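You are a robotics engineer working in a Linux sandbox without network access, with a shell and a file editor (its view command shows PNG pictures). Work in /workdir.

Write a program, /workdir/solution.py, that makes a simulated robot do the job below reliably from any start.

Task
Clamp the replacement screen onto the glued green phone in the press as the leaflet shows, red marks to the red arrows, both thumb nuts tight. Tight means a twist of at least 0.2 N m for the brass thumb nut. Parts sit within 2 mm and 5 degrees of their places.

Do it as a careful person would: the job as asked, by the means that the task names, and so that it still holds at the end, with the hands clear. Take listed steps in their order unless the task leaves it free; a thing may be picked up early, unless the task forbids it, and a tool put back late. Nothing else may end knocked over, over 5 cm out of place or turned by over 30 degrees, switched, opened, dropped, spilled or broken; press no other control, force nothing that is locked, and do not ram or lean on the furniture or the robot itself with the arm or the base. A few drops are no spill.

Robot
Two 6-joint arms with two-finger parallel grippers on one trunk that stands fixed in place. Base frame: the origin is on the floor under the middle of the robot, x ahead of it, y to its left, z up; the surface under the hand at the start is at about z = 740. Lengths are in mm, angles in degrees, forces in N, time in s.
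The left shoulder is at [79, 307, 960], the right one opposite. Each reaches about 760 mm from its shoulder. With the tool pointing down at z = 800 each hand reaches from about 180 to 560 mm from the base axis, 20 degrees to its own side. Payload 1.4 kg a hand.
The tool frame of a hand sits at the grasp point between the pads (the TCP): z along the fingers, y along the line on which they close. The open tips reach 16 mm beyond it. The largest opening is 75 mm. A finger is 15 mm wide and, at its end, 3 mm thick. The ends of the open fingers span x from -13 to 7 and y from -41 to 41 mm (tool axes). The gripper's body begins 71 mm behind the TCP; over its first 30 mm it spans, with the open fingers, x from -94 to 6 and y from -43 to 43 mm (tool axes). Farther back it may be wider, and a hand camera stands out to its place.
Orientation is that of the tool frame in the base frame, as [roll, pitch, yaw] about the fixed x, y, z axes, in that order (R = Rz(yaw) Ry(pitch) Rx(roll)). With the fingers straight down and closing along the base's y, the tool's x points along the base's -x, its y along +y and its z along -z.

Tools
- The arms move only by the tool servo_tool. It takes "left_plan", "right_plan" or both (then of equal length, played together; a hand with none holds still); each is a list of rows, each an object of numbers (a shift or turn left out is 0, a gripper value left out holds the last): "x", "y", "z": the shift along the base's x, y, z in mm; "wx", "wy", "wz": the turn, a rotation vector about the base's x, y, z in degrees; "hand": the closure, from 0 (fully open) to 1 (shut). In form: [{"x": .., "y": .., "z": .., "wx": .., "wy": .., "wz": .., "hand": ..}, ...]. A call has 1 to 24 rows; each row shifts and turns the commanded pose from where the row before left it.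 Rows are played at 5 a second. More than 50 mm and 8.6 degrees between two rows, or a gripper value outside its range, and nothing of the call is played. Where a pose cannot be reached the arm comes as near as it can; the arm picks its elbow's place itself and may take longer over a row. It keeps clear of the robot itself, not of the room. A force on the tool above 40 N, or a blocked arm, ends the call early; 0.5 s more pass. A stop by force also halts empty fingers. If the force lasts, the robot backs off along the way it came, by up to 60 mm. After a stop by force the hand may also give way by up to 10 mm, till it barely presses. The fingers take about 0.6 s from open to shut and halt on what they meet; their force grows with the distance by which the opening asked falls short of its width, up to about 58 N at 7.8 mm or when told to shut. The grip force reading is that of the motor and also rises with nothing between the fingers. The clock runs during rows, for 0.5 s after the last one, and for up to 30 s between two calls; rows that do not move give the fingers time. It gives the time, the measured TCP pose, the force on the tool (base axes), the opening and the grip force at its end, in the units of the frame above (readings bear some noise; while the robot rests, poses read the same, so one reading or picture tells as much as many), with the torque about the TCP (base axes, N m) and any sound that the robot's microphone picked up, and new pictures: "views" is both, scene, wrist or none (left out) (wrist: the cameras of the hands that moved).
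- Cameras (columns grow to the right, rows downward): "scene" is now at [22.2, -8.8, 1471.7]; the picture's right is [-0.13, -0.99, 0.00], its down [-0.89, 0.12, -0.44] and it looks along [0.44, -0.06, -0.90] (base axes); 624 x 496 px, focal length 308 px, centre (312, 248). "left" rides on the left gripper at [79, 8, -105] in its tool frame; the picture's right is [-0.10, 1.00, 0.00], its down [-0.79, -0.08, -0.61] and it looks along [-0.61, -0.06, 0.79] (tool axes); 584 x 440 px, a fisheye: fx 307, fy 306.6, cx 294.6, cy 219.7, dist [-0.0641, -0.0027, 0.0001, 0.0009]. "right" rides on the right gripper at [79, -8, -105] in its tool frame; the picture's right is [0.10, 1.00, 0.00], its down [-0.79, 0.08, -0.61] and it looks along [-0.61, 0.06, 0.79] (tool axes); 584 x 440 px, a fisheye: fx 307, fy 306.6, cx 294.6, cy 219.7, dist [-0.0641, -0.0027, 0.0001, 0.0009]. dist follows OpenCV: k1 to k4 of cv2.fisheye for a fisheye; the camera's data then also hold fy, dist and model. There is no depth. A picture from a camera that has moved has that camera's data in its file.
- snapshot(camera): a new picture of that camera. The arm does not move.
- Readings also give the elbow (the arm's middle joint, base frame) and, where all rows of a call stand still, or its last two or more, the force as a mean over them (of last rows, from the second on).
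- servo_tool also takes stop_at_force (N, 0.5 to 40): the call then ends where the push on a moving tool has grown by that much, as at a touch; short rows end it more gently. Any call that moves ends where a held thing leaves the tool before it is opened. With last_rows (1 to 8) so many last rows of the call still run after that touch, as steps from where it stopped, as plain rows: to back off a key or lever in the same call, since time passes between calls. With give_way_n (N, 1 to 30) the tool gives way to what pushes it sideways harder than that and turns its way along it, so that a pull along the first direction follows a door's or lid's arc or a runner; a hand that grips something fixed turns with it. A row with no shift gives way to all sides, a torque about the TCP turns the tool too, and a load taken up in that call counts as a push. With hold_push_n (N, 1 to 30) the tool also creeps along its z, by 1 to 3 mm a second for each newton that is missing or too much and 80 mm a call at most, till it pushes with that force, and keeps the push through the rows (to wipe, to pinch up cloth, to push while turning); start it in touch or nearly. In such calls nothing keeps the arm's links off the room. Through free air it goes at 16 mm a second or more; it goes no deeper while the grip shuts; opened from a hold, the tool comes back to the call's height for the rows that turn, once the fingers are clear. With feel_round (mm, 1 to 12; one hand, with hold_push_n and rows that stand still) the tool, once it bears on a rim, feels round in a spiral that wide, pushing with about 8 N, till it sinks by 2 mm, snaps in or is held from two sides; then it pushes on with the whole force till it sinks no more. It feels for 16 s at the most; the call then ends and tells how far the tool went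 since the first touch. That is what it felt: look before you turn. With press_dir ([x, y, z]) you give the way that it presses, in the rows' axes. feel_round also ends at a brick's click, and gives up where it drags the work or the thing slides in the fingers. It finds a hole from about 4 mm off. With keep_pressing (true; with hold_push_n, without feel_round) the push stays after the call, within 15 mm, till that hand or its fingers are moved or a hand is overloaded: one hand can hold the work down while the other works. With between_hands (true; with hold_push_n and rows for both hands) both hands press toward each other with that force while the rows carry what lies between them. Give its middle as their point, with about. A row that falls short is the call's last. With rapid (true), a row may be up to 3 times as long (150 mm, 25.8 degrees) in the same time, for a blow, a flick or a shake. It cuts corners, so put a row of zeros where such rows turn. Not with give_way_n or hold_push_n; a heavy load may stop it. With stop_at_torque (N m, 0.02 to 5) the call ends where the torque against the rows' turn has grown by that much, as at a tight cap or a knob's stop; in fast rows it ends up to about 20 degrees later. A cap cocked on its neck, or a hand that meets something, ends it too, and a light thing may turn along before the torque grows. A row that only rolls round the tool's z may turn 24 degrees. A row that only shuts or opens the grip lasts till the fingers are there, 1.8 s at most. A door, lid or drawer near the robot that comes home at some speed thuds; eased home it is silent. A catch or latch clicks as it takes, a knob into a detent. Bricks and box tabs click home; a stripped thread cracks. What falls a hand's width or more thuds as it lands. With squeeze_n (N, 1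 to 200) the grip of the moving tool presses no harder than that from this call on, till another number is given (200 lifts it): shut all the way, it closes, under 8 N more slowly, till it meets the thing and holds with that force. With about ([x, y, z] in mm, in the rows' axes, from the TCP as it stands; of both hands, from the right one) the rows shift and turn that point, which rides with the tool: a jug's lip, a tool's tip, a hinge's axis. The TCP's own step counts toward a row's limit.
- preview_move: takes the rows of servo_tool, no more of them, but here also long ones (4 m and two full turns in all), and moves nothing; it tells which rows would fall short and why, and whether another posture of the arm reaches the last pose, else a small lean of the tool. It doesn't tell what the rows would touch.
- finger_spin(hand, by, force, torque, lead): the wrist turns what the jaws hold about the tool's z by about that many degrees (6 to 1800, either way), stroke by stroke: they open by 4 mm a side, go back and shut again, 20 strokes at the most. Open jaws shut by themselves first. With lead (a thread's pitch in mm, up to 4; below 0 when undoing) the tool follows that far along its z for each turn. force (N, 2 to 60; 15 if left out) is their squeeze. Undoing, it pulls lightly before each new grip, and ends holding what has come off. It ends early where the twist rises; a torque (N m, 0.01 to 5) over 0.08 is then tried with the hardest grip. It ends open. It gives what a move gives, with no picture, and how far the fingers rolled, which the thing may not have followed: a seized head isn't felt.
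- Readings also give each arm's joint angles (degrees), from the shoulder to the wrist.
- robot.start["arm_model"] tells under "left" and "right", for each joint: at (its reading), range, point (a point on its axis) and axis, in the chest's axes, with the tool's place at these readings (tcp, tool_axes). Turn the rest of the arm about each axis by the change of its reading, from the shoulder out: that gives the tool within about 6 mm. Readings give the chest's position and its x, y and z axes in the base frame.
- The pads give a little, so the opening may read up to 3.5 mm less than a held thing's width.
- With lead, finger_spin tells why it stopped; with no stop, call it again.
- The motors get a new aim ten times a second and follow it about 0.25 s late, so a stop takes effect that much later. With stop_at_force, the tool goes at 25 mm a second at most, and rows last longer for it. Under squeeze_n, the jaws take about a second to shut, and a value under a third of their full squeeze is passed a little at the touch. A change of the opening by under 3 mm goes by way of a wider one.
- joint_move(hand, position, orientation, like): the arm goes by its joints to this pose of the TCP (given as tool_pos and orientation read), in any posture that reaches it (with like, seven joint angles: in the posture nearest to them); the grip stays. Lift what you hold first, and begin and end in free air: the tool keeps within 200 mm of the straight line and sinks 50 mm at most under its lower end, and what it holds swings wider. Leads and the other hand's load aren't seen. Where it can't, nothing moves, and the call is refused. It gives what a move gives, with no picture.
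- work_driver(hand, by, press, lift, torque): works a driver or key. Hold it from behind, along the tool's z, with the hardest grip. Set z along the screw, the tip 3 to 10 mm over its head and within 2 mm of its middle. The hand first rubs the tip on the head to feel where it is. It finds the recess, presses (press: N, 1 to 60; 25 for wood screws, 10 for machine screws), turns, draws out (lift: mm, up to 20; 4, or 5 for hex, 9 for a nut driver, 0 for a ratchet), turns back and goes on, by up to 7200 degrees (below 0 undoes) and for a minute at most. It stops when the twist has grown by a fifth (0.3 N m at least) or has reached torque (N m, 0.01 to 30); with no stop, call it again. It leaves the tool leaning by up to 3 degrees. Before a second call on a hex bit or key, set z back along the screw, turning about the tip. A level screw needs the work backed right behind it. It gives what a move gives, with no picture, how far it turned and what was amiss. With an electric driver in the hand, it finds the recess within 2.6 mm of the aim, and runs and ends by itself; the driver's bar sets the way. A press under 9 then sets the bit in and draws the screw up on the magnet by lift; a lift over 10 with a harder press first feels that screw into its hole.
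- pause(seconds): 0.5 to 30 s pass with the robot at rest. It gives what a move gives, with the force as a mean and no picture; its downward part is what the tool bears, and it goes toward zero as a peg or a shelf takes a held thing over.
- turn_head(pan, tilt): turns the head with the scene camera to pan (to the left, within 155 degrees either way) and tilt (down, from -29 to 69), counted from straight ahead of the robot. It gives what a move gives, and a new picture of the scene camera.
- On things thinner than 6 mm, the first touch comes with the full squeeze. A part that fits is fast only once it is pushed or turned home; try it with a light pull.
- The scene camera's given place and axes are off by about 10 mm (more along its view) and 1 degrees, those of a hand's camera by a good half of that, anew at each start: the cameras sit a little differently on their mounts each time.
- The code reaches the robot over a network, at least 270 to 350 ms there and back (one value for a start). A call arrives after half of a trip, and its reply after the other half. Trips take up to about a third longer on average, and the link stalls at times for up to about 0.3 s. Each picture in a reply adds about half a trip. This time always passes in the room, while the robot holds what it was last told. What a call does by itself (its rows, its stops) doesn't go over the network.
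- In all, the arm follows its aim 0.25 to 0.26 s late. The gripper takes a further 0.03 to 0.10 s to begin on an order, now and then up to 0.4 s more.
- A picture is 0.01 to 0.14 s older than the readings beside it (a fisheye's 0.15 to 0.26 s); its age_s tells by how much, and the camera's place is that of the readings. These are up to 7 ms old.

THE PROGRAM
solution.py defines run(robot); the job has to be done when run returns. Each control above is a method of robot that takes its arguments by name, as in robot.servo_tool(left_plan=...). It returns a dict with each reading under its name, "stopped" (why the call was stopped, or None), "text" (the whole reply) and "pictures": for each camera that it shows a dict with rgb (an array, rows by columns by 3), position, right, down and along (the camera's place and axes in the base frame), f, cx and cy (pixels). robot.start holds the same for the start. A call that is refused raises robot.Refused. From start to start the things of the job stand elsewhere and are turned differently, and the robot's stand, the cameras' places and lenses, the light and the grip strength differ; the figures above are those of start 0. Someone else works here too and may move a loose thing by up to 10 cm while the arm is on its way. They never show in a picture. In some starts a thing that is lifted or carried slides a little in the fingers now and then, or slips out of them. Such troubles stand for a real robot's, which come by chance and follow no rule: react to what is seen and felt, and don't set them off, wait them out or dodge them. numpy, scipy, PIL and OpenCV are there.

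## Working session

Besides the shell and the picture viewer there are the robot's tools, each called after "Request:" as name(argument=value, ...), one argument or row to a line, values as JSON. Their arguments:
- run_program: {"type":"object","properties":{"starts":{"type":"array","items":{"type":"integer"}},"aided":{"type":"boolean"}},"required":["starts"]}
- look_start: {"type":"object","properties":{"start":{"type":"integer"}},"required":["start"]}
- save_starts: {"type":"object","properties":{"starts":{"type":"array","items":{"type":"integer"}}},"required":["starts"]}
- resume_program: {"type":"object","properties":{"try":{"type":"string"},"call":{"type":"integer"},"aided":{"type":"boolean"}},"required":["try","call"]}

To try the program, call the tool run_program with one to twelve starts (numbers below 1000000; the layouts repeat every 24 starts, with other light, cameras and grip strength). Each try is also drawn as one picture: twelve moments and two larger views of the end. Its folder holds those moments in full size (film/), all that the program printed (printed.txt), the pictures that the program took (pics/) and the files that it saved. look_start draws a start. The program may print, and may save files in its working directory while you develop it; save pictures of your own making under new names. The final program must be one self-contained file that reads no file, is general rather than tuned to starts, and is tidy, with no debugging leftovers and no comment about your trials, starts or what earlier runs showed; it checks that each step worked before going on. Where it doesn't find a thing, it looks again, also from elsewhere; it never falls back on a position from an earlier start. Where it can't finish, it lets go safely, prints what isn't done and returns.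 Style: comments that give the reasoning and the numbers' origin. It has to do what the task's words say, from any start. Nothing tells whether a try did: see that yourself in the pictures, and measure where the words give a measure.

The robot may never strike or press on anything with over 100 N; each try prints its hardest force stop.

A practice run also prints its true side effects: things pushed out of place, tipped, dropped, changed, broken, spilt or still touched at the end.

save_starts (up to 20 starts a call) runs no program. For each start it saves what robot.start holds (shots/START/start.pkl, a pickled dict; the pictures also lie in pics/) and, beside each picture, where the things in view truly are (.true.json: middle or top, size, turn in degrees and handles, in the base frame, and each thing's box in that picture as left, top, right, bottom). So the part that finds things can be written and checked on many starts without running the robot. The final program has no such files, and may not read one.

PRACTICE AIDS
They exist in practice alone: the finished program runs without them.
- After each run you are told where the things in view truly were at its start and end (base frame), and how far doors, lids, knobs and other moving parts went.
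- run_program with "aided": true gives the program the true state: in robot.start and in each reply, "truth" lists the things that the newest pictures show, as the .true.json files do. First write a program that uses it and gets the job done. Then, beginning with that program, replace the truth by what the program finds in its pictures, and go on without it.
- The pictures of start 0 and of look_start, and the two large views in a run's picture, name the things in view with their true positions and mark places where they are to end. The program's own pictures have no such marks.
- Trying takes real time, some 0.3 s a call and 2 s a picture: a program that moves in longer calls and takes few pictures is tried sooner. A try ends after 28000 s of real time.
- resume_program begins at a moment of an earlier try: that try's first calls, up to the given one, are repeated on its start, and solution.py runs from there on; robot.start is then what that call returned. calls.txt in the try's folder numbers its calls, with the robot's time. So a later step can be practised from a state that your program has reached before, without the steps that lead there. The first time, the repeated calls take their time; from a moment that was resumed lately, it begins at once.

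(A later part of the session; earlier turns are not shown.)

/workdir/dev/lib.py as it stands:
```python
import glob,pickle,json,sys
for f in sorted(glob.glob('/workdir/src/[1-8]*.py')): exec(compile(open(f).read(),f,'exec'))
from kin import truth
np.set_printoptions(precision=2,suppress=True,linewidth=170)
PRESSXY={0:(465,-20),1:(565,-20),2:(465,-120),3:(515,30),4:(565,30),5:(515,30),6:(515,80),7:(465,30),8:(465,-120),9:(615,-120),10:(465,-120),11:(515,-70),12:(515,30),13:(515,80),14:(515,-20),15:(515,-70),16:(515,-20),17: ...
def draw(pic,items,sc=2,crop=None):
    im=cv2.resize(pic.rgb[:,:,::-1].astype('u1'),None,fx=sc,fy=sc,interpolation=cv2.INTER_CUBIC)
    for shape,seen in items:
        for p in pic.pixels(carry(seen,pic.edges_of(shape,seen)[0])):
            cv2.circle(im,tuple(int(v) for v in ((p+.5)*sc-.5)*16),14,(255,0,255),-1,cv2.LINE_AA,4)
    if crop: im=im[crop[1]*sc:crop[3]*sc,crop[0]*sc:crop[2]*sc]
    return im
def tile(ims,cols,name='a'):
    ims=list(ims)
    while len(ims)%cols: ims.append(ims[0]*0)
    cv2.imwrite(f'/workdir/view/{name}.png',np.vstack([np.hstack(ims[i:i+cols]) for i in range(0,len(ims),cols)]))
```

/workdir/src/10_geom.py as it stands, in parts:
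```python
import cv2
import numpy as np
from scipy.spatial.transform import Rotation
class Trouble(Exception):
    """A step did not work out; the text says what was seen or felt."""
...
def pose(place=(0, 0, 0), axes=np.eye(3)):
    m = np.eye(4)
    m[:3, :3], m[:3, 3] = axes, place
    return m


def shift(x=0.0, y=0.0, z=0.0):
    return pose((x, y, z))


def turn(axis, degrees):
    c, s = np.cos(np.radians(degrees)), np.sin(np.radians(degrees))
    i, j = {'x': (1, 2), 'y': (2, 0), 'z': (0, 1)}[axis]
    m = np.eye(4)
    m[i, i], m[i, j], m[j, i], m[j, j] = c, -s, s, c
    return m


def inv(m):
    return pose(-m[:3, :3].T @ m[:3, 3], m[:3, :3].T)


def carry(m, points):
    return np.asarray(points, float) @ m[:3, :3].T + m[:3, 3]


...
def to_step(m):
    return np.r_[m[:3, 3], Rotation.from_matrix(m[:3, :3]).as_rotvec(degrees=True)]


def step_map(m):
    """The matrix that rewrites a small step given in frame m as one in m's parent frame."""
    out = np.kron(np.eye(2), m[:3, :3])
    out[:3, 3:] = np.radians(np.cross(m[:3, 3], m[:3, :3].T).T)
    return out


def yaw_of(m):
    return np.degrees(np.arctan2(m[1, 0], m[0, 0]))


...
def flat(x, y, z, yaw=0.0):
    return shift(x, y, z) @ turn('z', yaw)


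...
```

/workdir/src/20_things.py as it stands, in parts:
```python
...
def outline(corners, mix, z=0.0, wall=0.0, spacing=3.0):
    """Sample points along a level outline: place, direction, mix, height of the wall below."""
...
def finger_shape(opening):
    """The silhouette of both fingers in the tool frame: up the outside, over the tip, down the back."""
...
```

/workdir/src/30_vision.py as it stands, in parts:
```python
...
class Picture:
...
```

View /workdir/view/a.png

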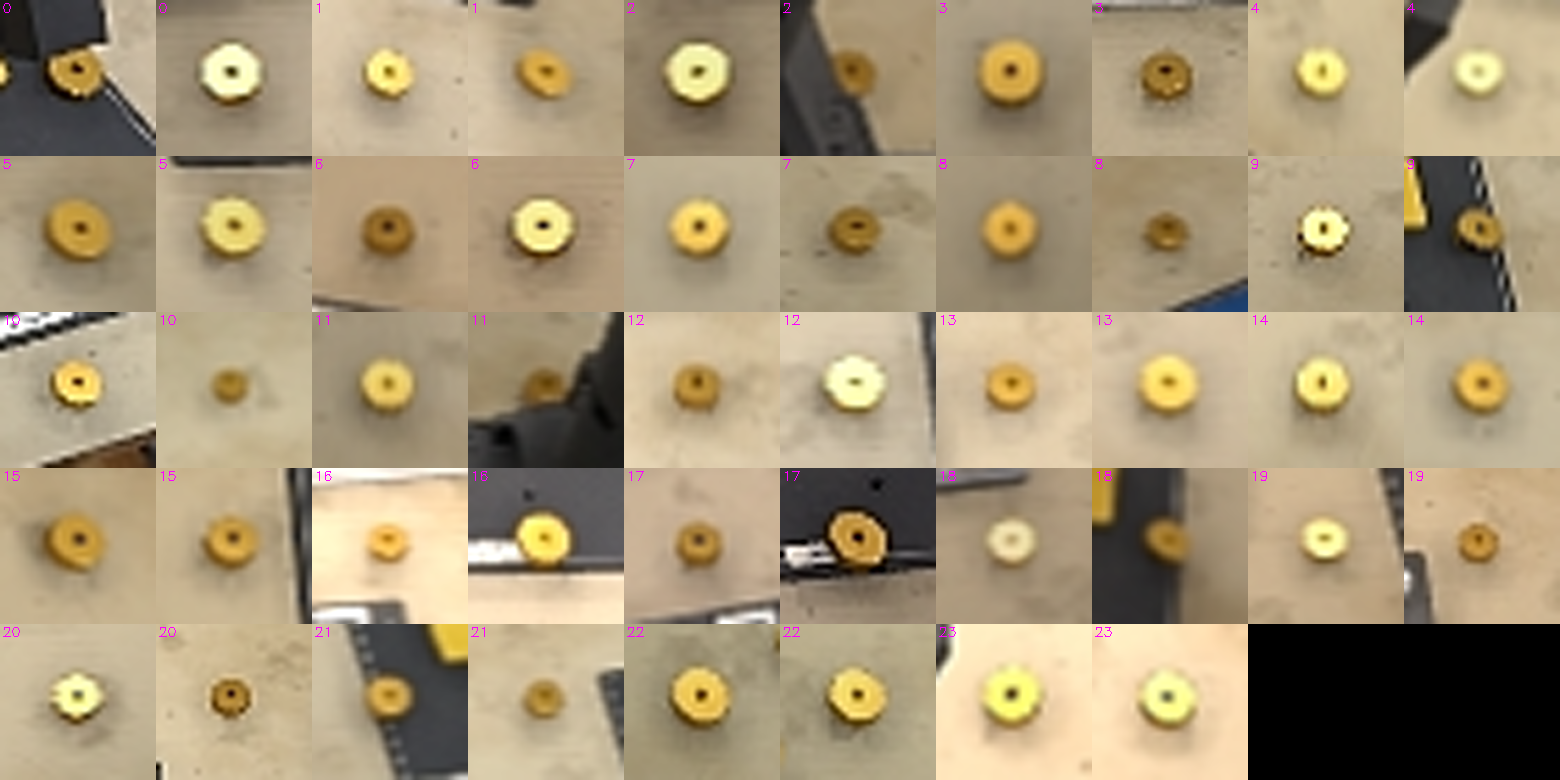

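View /workdir/view/b.png

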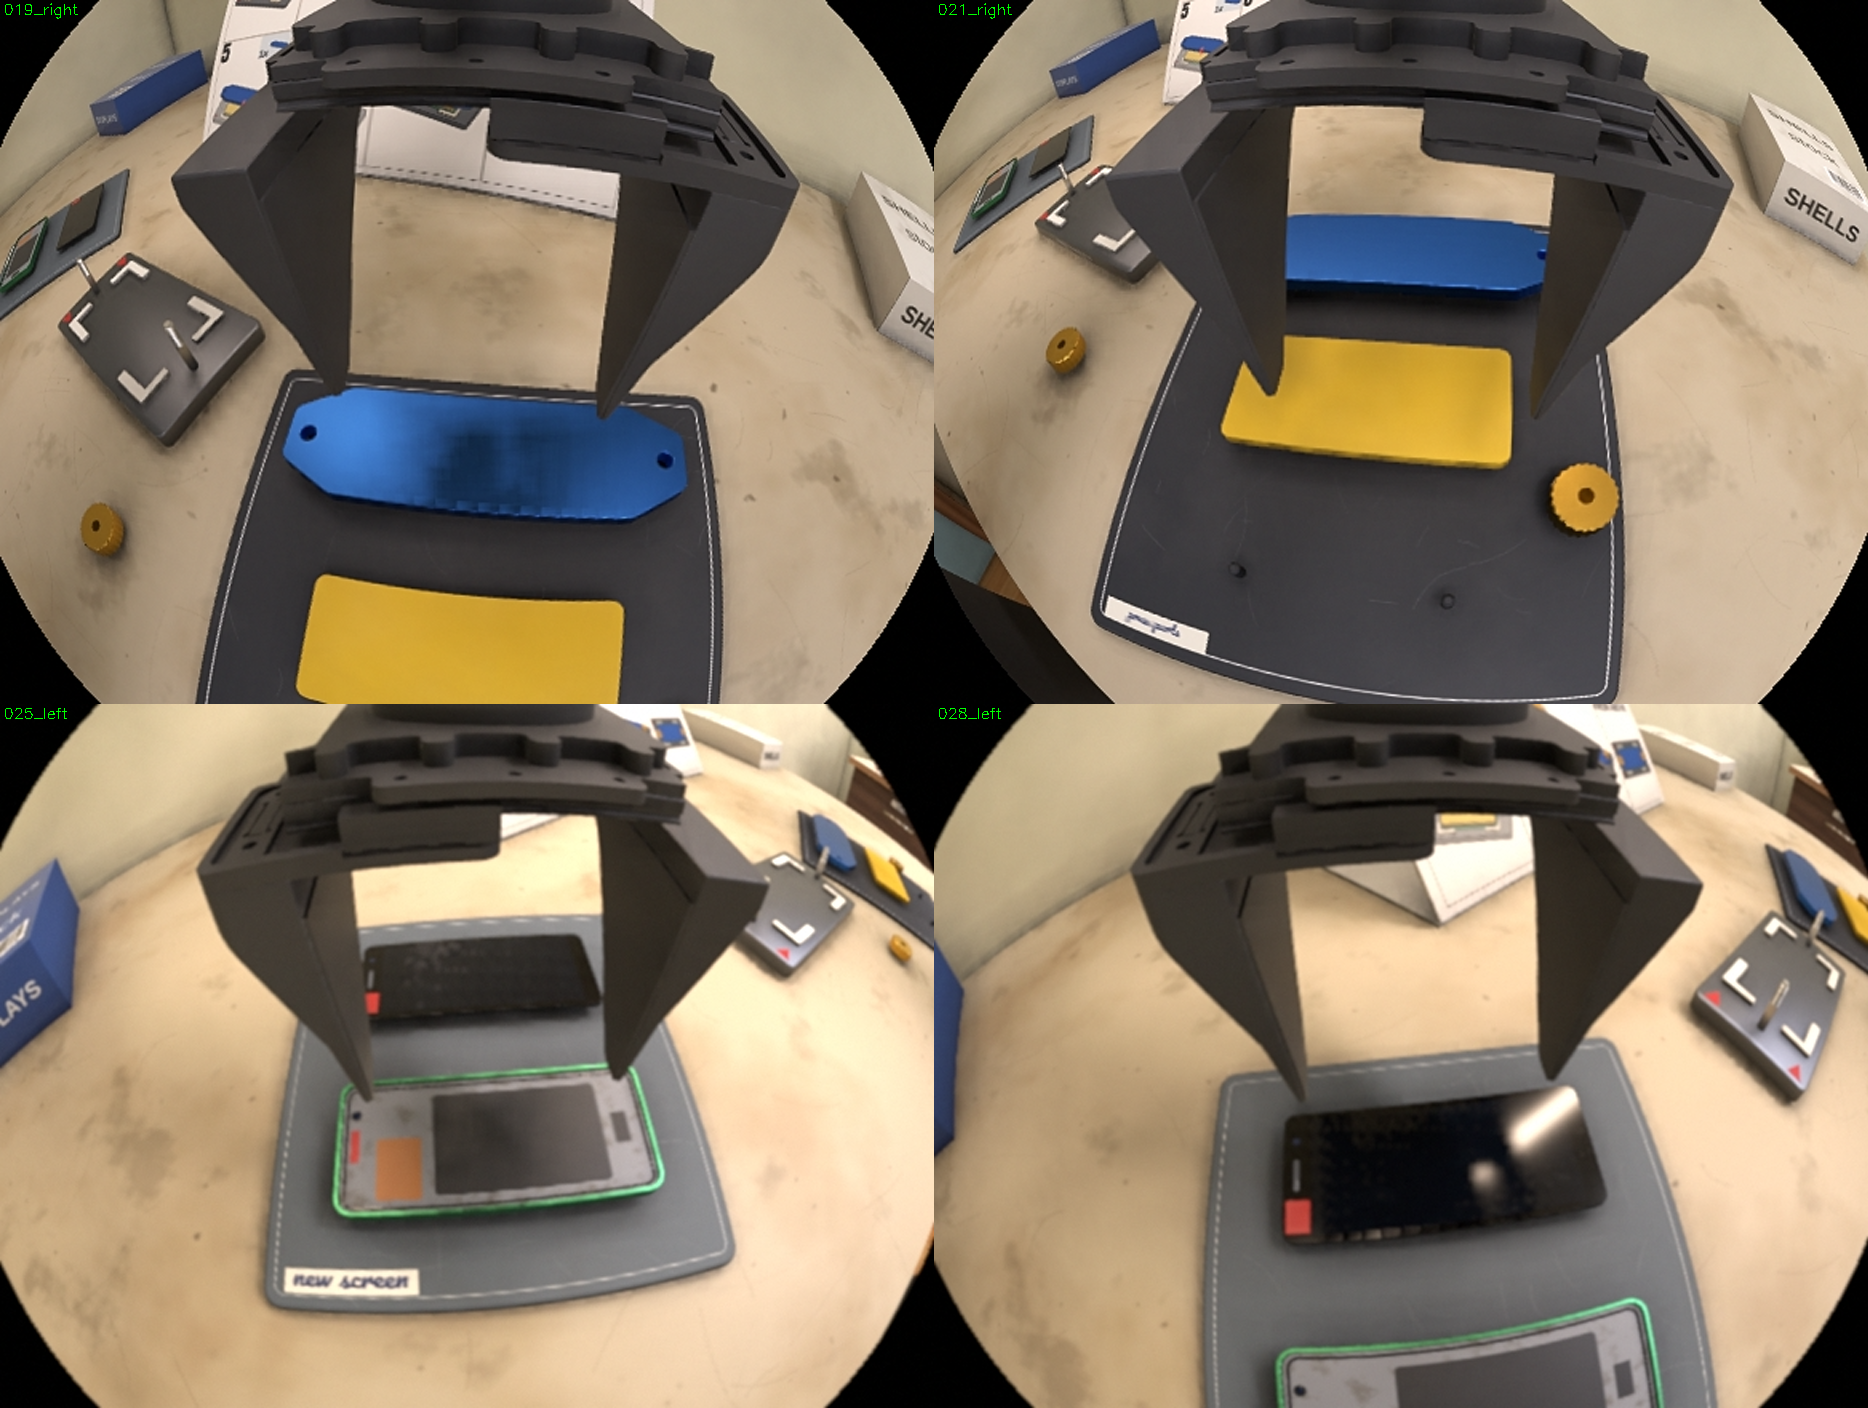

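```bash
cd /workdir/dev && cat > a13.py <<'E'
from lib import *
import time
st=pickle.load(open('../shots/5/start.pkl','rb'));print(st['arm_model']['right'])
for f in ('006','007'):
  L=pickle.load(open(f'../runs/{f}_start0/log.pkl','rb'))
  for h in ('left','right'):
    for e in L:
        if e['h']!=h or 'pics' not in e or h not in e['pics']: continue
        pic=Picture(e['pics'][h]);tool=pose(*e['meas']);w=e['r'][h+'_gripper_width']
        nom=inv(pic.camera)@tool
        M=step_map(inv(nom));sp=M@np.diag(np.array([4,4,10,.3,.3,.3])**2)@M.T
        t=time.time()
        fit=pic.fit(finger_shape(w),nom,nom,sp,reaches=(25,16,10,6,4,3,2,2))
        print(h,e['tag'],w,to_step(inv(nom)@fit.seen),'tip',carry(inv(nom)@fit.seen,[0,0,15]),round(fit.share,2),round(time.time()-t,2))
E
python3 a13.py
```

```text
{'at': [-39.22, 5.09, 0.0, 104.35, 71.23, 90.98, -39.01], 'range': [[-148.0, 173.0], [-88.0, 118.0], [0.0, 0.0], [2.0, 175.0], [-88.0, 88.0], [2.0, 178.0], [-118.0, 118.0]], 'point': [[60.0, -300.0, -40.9], [75.5, -312.6, 0.0], [75.5, -312.6, 0.0], [93.7, -327.4, 263.0], [288.1, -486.1, 238.0], [318.0, -510.6, 163.5], [286.7, -485.8, 128.7]], 'axis': [[0.0, 0.0, 1.0], [0.6323, 0.7748, 0.0], [0.0, 0.0, 0.0], [0.6323, 0.7748, 0.0], [0.6323, 0.7748, 0.0], [-0.7747, 0.6322, 0.0118], [-0.0199, -0.0058, -0.9998]], 'slides': [False, False, False, False, False, False, False], 'tcp': [240.1, -486.4, -1.4], 'tool_axes': [[-0.9998, 0.0036, 0.0199], [0.0034, 1.0, -0.0059], [-0.0199, -0.0058, -0.9998]]}
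left fing 74.7 [ -7.12 -10.13   2.99   0.42  -0.49   0.21] tip [ -7.25 -10.24  17.99] 0.94 0.02
left fing 50.1 [-7.32 -9.99  3.58  0.51 -0.45  0.29] tip [ -7.44 -10.13  18.58] 0.89 0.02
left fing 26.0 [-6.91 -9.77  2.42  0.57 -0.42  0.29] tip [-7.02 -9.92 17.42] 0.8 0.02
left fing 0.1 [ 4.12 -4.28 -8.27  0.2   0.05 -0.  ] tip [ 4.13 -4.33  6.73] 0.21 0.02
left side 74.4 [  5.28  -3.1  -17.22  -0.06  -0.17   0.12] tip [ 5.24 -3.09 -2.23] 0.31 0.02
right fing 75.0 [ 0.56 -3.41 -0.14 -0.09 -0.04  0.19] tip [ 0.55 -3.39 14.86] 0.95 0.02
right fing 50.2 [ 0.13 -3.63  0.67 -0.11 -0.03  0.27] tip [ 0.12 -3.6  15.67] 0.95 0.02
right fing 26.1 [ 0.39 -3.54  0.09 -0.08 -0.08  0.22] tip [ 0.37 -3.52 15.09] 0.91 0.01
right fing 0.0 [-2.4  -3.36  0.91 -0.06 -0.24  0.03] tip [-2.46 -3.35 15.91] 0.43 0.02
right stud 38.2 [ 0.78 -3.63  0.32 -0.14 -0.07  0.21] tip [ 0.76 -3.59 15.32] 0.91 0.02
right pull 5.8 [ 1.68 -3.66 -1.26 -0.19 -0.16  0.23] tip [ 1.64 -3.61 13.74] 0.78 0.01
right push 0.3 [ 2.14 -3.41 -2.53 -0.06 -0.14  0.21] tip [ 2.11 -3.4  12.47] 0.68 0.02
left phone 74.7 [ 0.04  1.32 11.86 -0.    0.07 -0.02] tip [ 0.06  1.32 26.86] 0.27 0.02
left phone 74.7 [  6.96   0.09 -14.21  -0.14  -0.11   0.15] tip [6.93 0.13 0.79] 0.27 0.02
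left phone 74.7 [ -6.65 -10.28   2.67   0.38  -0.5    0.24] tip [ -6.78 -10.38  17.67] 0.85 0.02
left phone 74.7 [-7.62 -9.57  3.25  0.42 -0.48  0.21] tip [-7.74 -9.68 18.24] 0.78 0.02
left screen 74.7 [ -6.96 -11.28   3.25   0.36  -0.47   0.22] tip [ -7.08 -11.37  18.24] 0.94 0.02
left screen 74.7 [ -7.06 -11.24   3.11   0.38  -0.53   0.21] tip [ -7.2  -11.34  18.11] 0.94 0.01
left screen 74.7 [ -6.68 -10.49   3.11   0.38  -0.5    0.16] tip [ -6.81 -10.59  18.11] 0.84 0.01
left screen 74.7 [ -7.23 -10.02   3.05   0.4   -0.5    0.24] tip [ -7.36 -10.13  18.05] 0.88 0.01
left side 74.7 [  3.82  -3.84 -14.19  -0.32  -0.26   0.36] tip [ 3.75 -3.76  0.81] 0.25 0.01
right pad 75.0 [ 1.49 -2.48 -0.32 -0.14 -0.16  0.16] tip [ 1.45 -2.45 14.68] 0.73 0.01
right pad 75.0 [ 1.64 -2.68 -0.08 -0.13 -0.21  0.12] tip [ 1.59 -2.64 14.92] 0.66 0.01
right pad 75.0 [ 0.58 -3.44 -0.25 -0.06 -0.16  0.18] tip [ 0.54 -3.43 14.75] 0.71 0.01
right pad 75.0 [-0.34 -2.35 -0.08 -0.18 -0.09  0.17] tip [-0.36 -2.31 14.92] 0.68 0.01
right plate 75.0 [ 2.27 -2.61 -0.15 -0.14  0.11  0.19] tip [ 2.3  -2.57 14.85] 0.81 0.01
right plate 75.0 [ 1.64 -2.31 -0.14 -0.17 -0.03  0.22] tip [ 1.63 -2.27 14.86] 0.89 0.01
right plate 75.0 [ 0.61 -3.36 -0.31 -0.09 -0.1   0.19] tip [ 0.58 -3.33 14.69] 0.86 0.01
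right plate 75.0 [-0.28 -2.38 -0.02 -0.11 -0.06  0.2 ] tip [-0.29 -2.35 14.98] 0.88 0.01
right nut 75.0 [ 1.18 -3.19 -0.33 -0.06  0.01  0.23] tip [ 1.18 -3.18 14.67] 0.91 0.01
right nut 75.0 [ 1.67 -3.2  -0.47 -0.11 -0.05  0.19] tip [ 1.65 -3.17 14.53] 0.85 0.01
right push 0.0 [-0.8  -3.61 -0.13  0.35 -0.07 -0.03] tip [-0.82 -3.7  14.87] 0.48 0.01
```

```bash
cd /workdir && cat > src/40_arm.py <<'E'
# ---------------------------------------------------------------- the arms
# Joints in this program's order: azimuth, shoulder, elbow, wrist pitch, wrist swing, roll.
# Link lengths and ranges are those of robot.start['arm_model'], the ranges less a margin.

UPPER_ARM, FOREARM, WRIST, HAND = 264.0, np.array([-60, 0, 245]), 74.0, np.array([44, 0, 166.3])
JOINT_LIMITS = np.array([140, 115, 165, 86.5, 80, 117])
FINGERTIP = np.array([1, 0, 15.4])      # middle of the flat tips, 11 mm long, in the tool frame
# Friction lets each joint trail its aim by about this much (degrees), going up and going down.
JOINT_LAGS = np.array([(.23, .8, .6, .4, .55, .45), (-.23, -1.2, -.4, -.55, -.55, -.45)])


def tips_at(place, yaw=0.0, tilt=0.0, lean=0.0):
    """The tool pose with the fingertips at a pose's origin. With no yaw the camera is on its -x
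    side; tilt lowers the camera, about the closing line; lean raises one finger over the other."""
    return place @ turn('z', yaw) @ turn('x', lean) @ turn('y', 180 - tilt) @ shift(*-FINGERTIP)


class Arm:
    """One arm. `joints` are the motors' readings; `offsets` is what the pictures say must be added
    to them to get the true posture. Moves are queued as rows; Body.play sends them."""

    def __init__(self, name, start):
        self.name, self.side = name, 1 if name == 'left' else -1
        self.foot = shift(60, 300 * self.side, start['chest position'][2])
        self.lags, self.rows = JOINT_LAGS.copy(), []
        # Six joint offsets (degrees) and x, y and yaw of the thing last watched, with their covariance.
        self.belief, self.doubt, self.watched = np.zeros(9), np.diag([1, 1, 2, 4, 4, 4, 1, 1, 1.]), None
        self.read(start)
        self.aim, self.last_learned = self.joints, self.joints
        self.mount = inv(self.tool) @ Picture(start['pictures'][name]).camera

    offsets = property(lambda self: self.belief[:6])
    tool = property(lambda self: self.tool_at(self.joints + self.offsets))
    tips = property(lambda self: self.tool @ shift(*FINGERTIP))
    camera = property(lambda self: self.tool @ self.mount)

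    def read(self, reply):
        a = reply[self.name + '_joint angles']
        q = np.array([-self.side * a[0], a[1], a[3], a[4], self.side * (90 - a[5]), -self.side * a[6]])
        # The angles come in tenths of a degree, nearly 1 mm at the tool; its place is read finer.
        rest = reply[self.name + '_tool_pos'] - self.tool_at(q)[:3, 3]
        self.joints = self.goal = q + np.linalg.pinv(slopes_of(lambda q: self.tool_at(q)[:3, 3], q)) @ rest
        self.opening = reply[self.name + '_gripper_width']
        self.force, self.torque = np.array(reply[self.name + '_force']), np.array(reply[self.name + '_torque'])

    def tool_at(self, q):
        return (self.foot @ turn('z', q[0]) @ shift(20) @ turn('y', q[1]) @ shift(z=UPPER_ARM)
                @ turn('y', q[2]) @ shift(*FOREARM) @ turn('y', q[3]) @ shift(z=WRIST)
                @ turn('x', q[4]) @ turn('z', q[5]) @ shift(*HAND))

    def solve(self, tool):
        """The readings at which the tool truly has this pose, and the arm's length to spare (mm)."""
        hand = inv(self.foot) @ tool @ shift(*-HAND)
        azimuth = np.degrees(np.arctan2(hand[1, 3], hand[0, 3]))
        hand = shift(-20) @ turn('z', -azimuth) @ hand
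        pitch, swing = np.degrees([np.arctan2(hand[0, 2], hand[2, 2]) % (2 * np.pi), np.arcsin(-hand[1, 2])])
        roll = yaw_of(turn('x', -swing) @ turn('y', -pitch) @ hand)
        out, _, up = hand[:3, 3] - turn('y', pitch)[:3, 2] * WRIST
        span, forearm = np.hypot(out, up), np.linalg.norm(FOREARM)
        bend = np.arccos(np.clip((span ** 2 - UPPER_ARM ** 2 - forearm ** 2) / (2 * UPPER_ARM * forearm), -1, 1))
        shoulder = np.degrees(np.arctan2(out, up) - np.arctan2(np.sin(bend), UPPER_ARM / forearm + np.cos(bend)))
        elbow = np.degrees(bend - np.arctan2(FOREARM[0], FOREARM[2]))
        q = np.array([azimuth, shoulder, elbow, pitch - shoulder - elbow, swing, roll])
        return q - self.offsets, UPPER_ARM + forearm - span

    def reaches(self, *tools):
        return all(spare > 3 and (np.abs(q) < JOINT_LIMITS).all() for q, spare in map(self.solve, tools))

    def bearing(self, place):
        """The yaw that points from the arm's foot to a place."""
        x, y = place[:2, 3] - self.foot[:2, 3]
        return np.degrees(np.arctan2(y, x))

    def go(self, tool, pace=1.0):
        """Queues a move by the joints. pace: the share of the longest row that is allowed."""
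        goal, spare = self.solve(tool)
        if spare < 0 or (np.abs(goal) > JOINT_LIMITS + 1).any():
            raise Trouble(f'the {self.name} hand cannot reach {tool[:3, 3].round()}')
        return self.go_joints(goal, pace)

    def go_joints(self, goal, pace=1.0):
        gap = goal - self.goal
        lag = np.where(gap > 0, *self.lags)
        lag = np.where(np.abs(gap) < .05, np.clip(self.aim - self.goal, *self.lags[::-1]), lag)
        aim = np.clip(goal + lag, -JOINT_LIMITS - .8, JOINT_LIMITS + .8)
        for count in itertools.count(1):
            tools = [self.tool_at(q) for q in np.linspace(self.aim, aim, count + 1)]
            steps = np.array([np.r_[b[:3, 3] - a[:3, 3], to_step(b @ inv(a))[3:]] for a, b in zip(tools, tools[1:])])
            if (np.linalg.norm(steps.reshape(-1, 2, 3), axis=2) < np.array([49, 8.5]) * pace).all():
                break
        self.rows += [dict(zip(('x', 'y', 'z', 'wx', 'wy', 'wz'), step.tolist())) for step in steps]
        self.aim, self.goal = aim, goal
        return self

    def wait(self, rows=1):
        self.rows += [{} for _ in range(rows)]
        return self

    def open_to(self, width, rows=1):
        """Queues an opening (mm) and so many rows for the fingers to get there."""
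        self.rows.append({'hand': float(np.clip(1 - width / 75, 0, 1))})
        return self.wait(rows - 1)

    def note_lags(self, before):
        """After a move in free air: friction differs with posture and load, so follow it."""
        moved, lag = self.joints - before, self.aim - self.joints
        for lags, chosen in zip(self.lags, (moved > .12, moved < -.12)):
            lags[chosen] += .5 * (lag - lags)[chosen]
        self.lags = np.clip(self.lags, JOINT_LAGS - .8 * abs(JOINT_LAGS), JOINT_LAGS + .8 * abs(JOINT_LAGS))

    def covers(self):
        """The fingers and the gripper's body, as point clouds in the camera's frame."""
        finger = np.r_[finger_shape(self.opening).points[:64], [(-55, self.opening / 2, -67)]]
        body = np.array(outline(box(-94, 6, -50, 50), 'dark', -66, spacing=10))[:, :3]
        return [carry(inv(self.mount), cloud)
                for cloud in (finger, finger * (1, -1, 1), np.r_[body, body - (0, 0, 50)])]

    def find_mount(self, picture):
        """The camera sits some millimetres off its given place; its view of the fingers tells where."""
        fingers, given = finger_shape(self.opening), inv(self.mount)
        into_tool = step_map(self.mount)
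        spread = into_tool @ np.diag(np.square([4, 4, 10, .3, .3, .3])) @ into_tool.T
        fits = [picture.fit(fingers, shift(x, y, z) @ given, given, spread, reaches=(10, 6, 3, 2))
                for x in (-8, 0, 8) for y in (-8, 0, 8) for z in (-14, 0, 14)]
        best = max(fits, key=lambda fit: fit.hits)
        return picture.fit(fingers, best.seen, given, spread)

    def learn(self, shape, fit, height):
        """A Kalman step: a thing at rest lies level at a known height and stays where it is."""
        def miss(belief):
            seen = self.tool_at(self.joints + belief[:6]) @ self.mount @ fit.seen
            return to_step(inv(flat(*belief[6:8], height, belief[8])) @ seen)

        # The links bend with the posture: about 0.3 degrees between far ones.
        travel = np.linalg.norm((self.joints - self.last_learned) * (.3, 1, 1, 1, 1, .3))
        self.doubt[:6, :6] += np.eye(6) * min(travel / 60, 1) * .3 ** 2
        self.last_learned = self.joints
        for anew in (shape is not self.watched, True):
            belief, doubt = self.belief.copy(), self.doubt.copy()
            if anew:
                where = self.camera @ fit.seen
                belief[6:] = *where[:2, 3], yaw_of(where)
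                doubt[6:], doubt[:, 6:] = 0, 0
                doubt[6:, 6:] = np.eye(3) * 1e4
            slopes, off = slopes_of(miss, belief), miss(belief)
            # Noise: half a pixel on the edges, 0.08 degrees of play in the gears, and the sizes' errors.
            noise = (np.linalg.inv(fit.information * 4 + np.eye(6) * 1e-4)
                     + slopes[:, :6] @ slopes[:, :6].T * .08 ** 2 + np.diag(np.square([.3, .3, .5, .3, .3, .15])))
            weight = np.linalg.inv(slopes @ doubt @ slopes.T + noise)
            if off @ weight @ off < 30:     # else the thing has moved, or is not lying as thought
                gain = doubt @ slopes.T @ weight
                self.belief, self.doubt, self.watched = belief - gain @ off, doubt - gain @ slopes @ doubt, shape
                return


class Body:
    """The robot: sends the arms' rows and keeps their readings up to date."""

    def __init__(self, robot):
        self.robot = robot
        self.arms = self.left, self.right = Arm('left', robot.start), Arm('right', robot.start)

    def take(self, reply):
        for arm in self.arms:
            arm.read(reply)
        return reply

    def play(self, **options):
        """Plays what is queued, both arms at once."""
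        count = max(len(arm.rows) for arm in self.arms)
        plans = {arm: arm.wait(count - len(arm.rows)).rows for arm in self.arms if arm.rows}
        for arm in plans:
            arm.rows = []
        for first in range(0, count, 24):
            rows = {arm.name + '_plan': plan[first:first + 24] for arm, plan in plans.items()}
            reply = self.take(self.robot.servo_tool(**rows, **options))
            if reply['stopped'] or 'out of reach' in reply['text']:
                for arm in plans:
                    self.retake_aim(arm)
                raise Trouble(f"a move ended early ({reply['stopped'] or 'out of reach'})")

    def retake_aim(self, arm):
        """Rows count from the commanded pose, which a stop leaves unknown; joint_move sets it anew."""
        arm.aim, tool = arm.joints, arm.tool_at(arm.joints)
        angles = Rotation.from_matrix(tool[:3, :3]).as_euler('xyz', degrees=True)
        try:
            self.take(self.robot.joint_move(hand=arm.name, position=tool[:3, 3].tolist(), orientation=angles.tolist()))
        except self.robot.Refused:
            pass        # the reading is within a few millimetres of it, which settle makes up for

    def settle(self, arm, tool, level=1.5, height=1.5, tries=6):
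        """Corrects the aim, in free air, till the tool is within so many mm of a pose."""
        self.play()
        for _ in range(tries):
            def off(q):     # a turn about the vertical counts by what it does 60 mm away, a tilt by 30
                now = arm.tool_at(q + arm.offsets)
                return np.r_[carry(now, FINGERTIP) - carry(tool, FINGERTIP), to_step(now @ inv(tool))[3:] * (.5, .5, 1)]

            before, error = arm.joints, off(arm.joints)
            if (np.abs(error) < (level, level, height, height, height, level)).all():
                return True
            slopes = slopes_of(off, before)
            arm.go_joints(before - np.linalg.solve(slopes.T @ slopes + .3 * np.eye(6), slopes.T @ error)).wait()
            self.play()
            arm.note_lags(before)
        return False

    def picture(self, camera):
        return Picture(self.robot.snapshot(camera=camera)['pictures'][camera])

E
python3 - <<'E'
s=open('/workdir/src/10_geom.py').read()
s=s.replace("import cv2\n","import itertools\n\nimport cv2\n")
s=s.replace('''def yaw_of(m):''','''def slopes_of(function, at):
    """The Jacobian, by small differences."""
    return np.array([function(at + step) - function(at) for step in np.eye(len(at)) * .01]).T / .01


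def yaw_of(m):''')
open('/workdir/src/10_geom.py','w').write(s)
E
cat > dev/e5.py <<'E'
np.set_printoptions(precision=2,suppress=True,linewidth=170)
def run(robot):
    b=Body(robot);rng=np.random.default_rng(1)
    for a in b.arms:
        j=a.joints;b.retake_aim(a);print('retake',a.joints-j)
    for a in b.arms: a.go(tips_at(shift(250,480*a.side,900),a.bearing(shift(250,480*a.side)))).wait()
    b.play()
    for a in b.arms: print(a.aim-a.joints)
    robot.turn_head(pan=0,tilt=58)
    a=b.right
    for x,tilt in ((440,8),(480,15)):
      for i in range(5):
        T=tips_at(shift(*(np.array([x,0,815])+rng.uniform(-4,4,3))),90+rng.uniform(-1,1),tilt)
        a.go(shift(z=25)@T).go(T,.3).wait();b.play()
        e=lambda T:np.r_[a.tips[:3,3]-carry(T,FINGERTIP),to_step(a.tool@inv(T))[3:]]
        print('first',e(T))
        for k in range(4):
            j=a.joints;b.settle(a,T,.01,.01,1);print('    ',e(T),a.joints-j,a.aim-a.joints)
        T=shift(z=-4)@T;a.go(T).wait();b.play();print('  down',e(T))
      print(a.lags)
E
cat src/[1-4]*.py dev/e5.py > solution.py
```

```text
(no output)
```

Request:
run_program(
  starts=[1,9],
  aided=true,
)

```text
start 1: the program ran to its end; ended at 88 s after 64 calls; force stops 0; side effects: none; picture: runs/009_start1/film.png
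truly, at the start (base frame, mm): glued green phone middle [486.0, 288.0, 757.0], turned -70.0 degrees; replacement screen middle [576.0, 322.0, 754.0], turned -70.0 degrees; yellow rubber pad middle [572.0, -336.0, 756.0], turned -100.0 degrees; blue pressure plate middle [659.0, -350.0, 757.0], turned -100.0 degrees; brass thumb nut middle [399.0, -197.0, 747.0], turned -81.0 degrees; brass thumb nut middle [382.0, -411.0, 747.0], turned 89.0 degrees; screen press base middle [565.0, -20.0, 765.0], turned -90.0 degrees; grey screen board middle [529.0, 304.0, 746.0], turned -70.0 degrees; black press board middle [576.0, -336.0, 747.0], turned -100.0 degrees
truly, at the end (base frame, mm): glued green phone middle [486.0, 288.0, 757.0], turned -70.0 degrees; replacement screen middle [576.0, 322.0, 754.0], turned -70.0 degrees; yellow rubber pad middle [572.0, -336.0, 756.0], turned -100.0 degrees; blue pressure plate middle [659.0, -350.0, 757.0], turned -100.0 degrees; brass thumb nut middle [399.0, -197.0, 747.0], turned -81.0 degrees; brass thumb nut middle [382.0, -411.0, 747.0], turned 89.0 degrees; screen press base middle [565.0, -20.0, 765.0], turned -90.0 degrees; grey screen board middle [529.0, 304.0, 746.0], turned -70.0 degrees; press leaflet middle [807.0, 41.0, 873.0], turned -95.0 degrees; black press board middle [576.0, -336.0, 747.0], turned -100.0 degrees
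2  0.05 -0.33]
     [-0.57  0.04 -1.72 -0.15  0.05  0.05] [ 0.02 -0.29  0.95 -0.25 -0.01 -0.09] [ 0.   -0.73 -0.62  0.64  0.03 -0.23]
  down [-0.59 -0.04  1.78 -0.06  0.12  0.01]
first [ 1.54  1.22  8.26  0.38 -0.4  -0.17]
     [ 1.95  1.05  5.04  0.12 -0.11  0.1 ] [-0.02  1.   -1.22  0.67  0.01 -0.3 ] [ 0.21  0.27  1.62 -1.03  0.18 -0.1 ]
     [ 1.75  0.85  5.04  0.11 -0.04 -0.21] [-0.02 -0.04  0.08 -0.04  0.01  0.31] [ 0.22  0.84  0.33 -0.12  0.14  0.16]
     [ 1.25  1.3   4.23 -0.09 -0.07 -0.1 ] [ 0.14  0.13 -0.08  0.04  0.19 -0.01] [ 0.09  0.67  0.47 -0.21 -0.02 -0.32]
     [ 0.74  1.18  3.83 -0.15 -0.03 -0.08] [ 0.03 -0.09  0.27 -0.11  0.02  0.01] [ 0.02  0.96  0.1  -0.04 -0.08 -0.31]
  down [-0.84 -0.38 -1.06  0.01  0.29 -0.18]
first [-0.39 -1.12  0.54  0.08  0.21 -0.16]
     [-0.41 -1.03 -0.76  0.05  0.22  0.05] [ 0.02  0.12  0.05 -0.11 -0.01 -0.2 ] [ 0.22  0.51 -0.22 -0.18  0.18 -0.04]
     [-0.5  -0.82 -0.76  0.08  0.22 -0.03] [ 0.02 -0.03  0.06 -0.07 -0.01  0.1 ] [ 0.2   0.51 -0.24 -0.13  0.17  0.26]
     [-0.5  -0.82 -0.76  0.08  0.22 -0.03] [0. 0. 0. 0. 0. 0.] [ 0.2   0.47 -0.17 -0.19  0.18  0.28]
     [-0.6  -0.72 -0.86  0.08  0.22 -0.01] [ 0.01 -0.02  0.06 -0.04 -0.   -0.01] [ 0.19  0.45 -0.23 -0.14  0.18  0.29]
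  down [-1.84 -1.68 -1.37 -0.16  0.35  0.01]
first [-0.63  0.7   3.78  0.37  0.05 -0.21]
     [ 0.3   0.49  2.28  0.31 -0.06 -0.26] [-0.04  0.17  0.01 -0.24  0.11 -0.01] [-0.07  0.76  0.08 -0.11  0.16 -0.33]
     [ 0.09  0.49  2.18  0.31 -0.05 -0.26] [ 0.01 -0.05  0.11 -0.05 -0.    0.01] [-0.06  0.91  0.08 -0.11  0.22 -0.33]
     [ 0.2   0.49  2.08  0.31 -0.06 -0.26] [-0.01  0.02 -0.01 -0.02  0.   -0.  ] [-0.05  0.85  0.18 -0.16  0.22 -0.32]
     [-0.65  0.76  0.27  0.19  0.11 -0.18] [ 0.08  0.21  0.    0.    0.01 -0.  ] [-0.11  0.64  0.18 -0.16  0.21 -0.32]
  down [-0.32  0.82  1.36  0.04  0.01 -0.16]
first [-1.95 -1.21 -3.33 -0.4   0.68 -0.1 ]
     [-0.77 -0.08 -0.42 -0.27  0.37 -0.06] [ 0.06 -0.02 -0.61  0.3   0.08  0.  ] [-0.14 -1.08  0.33 -0.54  0.06 -0.2 ]
     [-0.35 -0.58 -0.42 -0.27  0.33 -0.11] [-0.06 -0.04  0.08 -0.07  0.02 -0.01] [-0.07 -0.82  0.02 -0.14  0.04 -0.18]
     [-0.35 -0.58 -0.32 -0.27  0.33 -0.11] [-0.   -0.01 -0.    0.01  0.    0.  ] [-0.04 -0.84  0.   -0.21  0.03 -0.18]
     [-0.35 -0.48 -0.32 -0.27  0.33 -0.11] [ 0.01  0.03 -0.06  0.03 -0.    0.  ] [-0.02 -0.88  0.04 -0.24  0.01 -0.19]
  down [ 0.3  -0.04  2.18 -0.13  0.14 -0.12]
[[ 0.14  0.64  0.12  0.08  0.11  0.27]
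 [-0.09 -0.82 -0.08 -0.11 -0.4  -0.11]]

start 9: the program ran to its end; ended at 87 s after 64 calls; force stops 0; side effects: none; picture: runs/009_start9/film.png
truly, at the start (base frame, mm): glued green phone middle [501.0, 179.0, 757.0], turned -68.0 degrees; replacement screen middle [590.0, 214.0, 754.0], turned -68.0 degrees; yellow rubber pad middle [570.0, -375.0, 756.0], turned -97.0 degrees; blue pressure plate middle [657.0, -385.0, 757.0], turned -97.0 degrees; brass thumb nut middle [459.0, -157.0, 747.0], turned 43.0 degrees; brass thumb nut middle [529.0, -462.0, 753.0], turned -40.0 degrees; grey screen board middle [544.0, 196.0, 746.0], turned -68.0 degrees; black press board middle [574.0, -376.0, 747.0], turned -97.0 degrees
truly, at the end (base frame, mm): glued green phone middle [501.0, 179.0, 757.0], turned -68.0 degrees; replacement screen middle [590.0, 214.0, 754.0], turned -68.0 degrees; yellow rubber pad middle [570.0, -375.0, 756.0], turned -97.0 degrees; blue pressure plate middle [657.0, -385.0, 757.0], turned -97.0 degrees; brass thumb nut middle [459.0, -157.0, 747.0], turned 43.0 degrees; brass thumb nut middle [529.0, -462.0, 753.0], turned -40.0 degrees; screen press base middle [615.0, -120.0, 765.0], turned -90.0 degrees; grey screen board middle [544.0, 196.0, 746.0], turned -68.0 degrees; black press board middle [574.0, -376.0, 747.0], turned -97.0 degrees
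  [-0.28  0.07  0.38 -0.04  0.11 -0.09] [-0.03 -0.21  0.28  0.09 -0.12  0.  ] [-0.15 -0.89 -0.06  0.15 -0.35 -0.33]
  down [-0.91 -0.47  0.68 -0.17  0.24 -0.09]
first [ 0.72  0.63  8.56  0.41 -0.36  0.12]
     [-1.1   0.05  1.84  0.09  0.1   0.08] [ 0.06  0.33  0.85 -0.65  0.01  0.1 ] [ 0.01  1.15 -0.57  0.11  0.34  0.16]
     [-0.74 -1.68  0.33 -0.02  0.28 -0.1 ] [-0.18  0.13  0.07  0.01 -0.01  0.  ] [-0.03  0.99 -0.22 -0.37  0.37  0.16]
     [-1.55 -0.39  0.13 -0.04  0.28  0.07] [ 0.17  0.06 -0.06  0.01  0.01  0.  ] [ 0.02  0.99 -0.16 -0.38  0.33  0.16]
     [-1.55 -0.39  0.03 -0.04  0.28  0.07] [ 0.    0.01  0.   -0.01  0.   -0.  ] [-0.02  1.01 -0.22 -0.34  0.36  0.16]
  down [-3.17 -1.67 -4.58 -0.34  0.75  0.05]
first [-1.92 -3.04 -2.98 -0.38  0.7  -0.12]
     [-2.02 -3.14 -2.98 -0.36  0.68 -0.12] [-0.   -0.1   0.19 -0.12  0.   -0.  ] [ 0.2  -1.03 -0.59 -0.29  0.31  0.21]
     [-2.02 -3.04 -2.88 -0.36  0.68 -0.12] [ 0.01  0.02 -0.06  0.04 -0.    0.01] [ 0.19 -1.14 -0.36 -0.46  0.31  0.2 ]
     [-1.91 -2.93 -2.68 -0.34  0.65 -0.12] [ 0.   -0.02 -0.01 -0.01 -0.   -0.  ] [ 0.19 -1.09 -0.39 -0.41  0.31  0.2 ]
     [-1.9  -2.83 -2.48 -0.35  0.61 -0.1 ] [ 0.02 -0.02 -0.01  0.    0.03 -0.  ] [ 0.17 -1.07 -0.39 -0.42  0.28  0.21]
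  down [-0.2  -1.36 -0.27 -0.07  0.23 -0.06]
first [ 2.49  0.89 10.2   0.72 -0.81 -0.26]
     [-1.37 -1.19  0.46  0.01  0.15 -0.09] [ 0.07  0.56  1.07 -0.42  0.01 -0.1 ] [ 0.08  1.37 -0.63  0.06 -0.27 -0.29]
     [-2.53 -1.04 -2.15 -0.16  0.38 -0.  ] [ 0.09  0.23  0.13 -0.08  0.    0.  ] [-0.01  1.07 -0.39 -0.31 -0.24 -0.32]
     [ 0.33 -0.16  2.67  0.14 -0.22  0.01] [-0.07 -0.13 -0.81  0.3   0.09 -0.1 ] [ 0.01 -0.92  0.46 -0.65 -0.28 -0.21]
     [-2.34 -0.55 -2.95 -0.2   0.37  0.14] [ 0.11  0.38  0.52 -0.22 -0.07 -0.01] [-0.07  1.03 -0.38 -0.04 -0.22 -0.18]
  down [-1.87 -1.6  -2.16 -0.38  0.55 -0.08]
first [-3.55 -1.19 -8.94 -0.67  1.07  0.01]
     [-2.06 -1.92 -4.23 -0.43  0.72 -0.06] [-0.16 -0.57  0.04  0.13 -0.01 -0.09] [-0.03 -1.23 -0.46  0.05  0.37 -0.24]
     [ 0.45  0.42  1.3   0.13 -0.08  0.01] [ 0.06 -0.55 -0.17 -0.26  0.01 -0.01] [-0.04 -0.89 -0.17  0.02  0.31 -0.24]
     [-0.71 -0.15 -1.72 -0.14  0.15  0.04] [ 0.05  0.18  0.32 -0.16  0.08  0.01] [-0.09  1.   -0.13  0.18  0.24 -0.25]
     [-0.07  0.11  3.1   0.08 -0.01  0.  ] [-0.05 -0.32 -0.48  0.54 -0.08  0.  ] [-0.05 -0.83  0.28 -0.44  0.32 -0.25]
  down [-2.63 -0.83 -4.73 -0.45  0.57  0.1 ]
[[ 0.05  1.04  0.12  0.08  0.3   0.19]
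 [-0.06 -0.91 -0.08 -0.11 -0.39 -0.26]]
```

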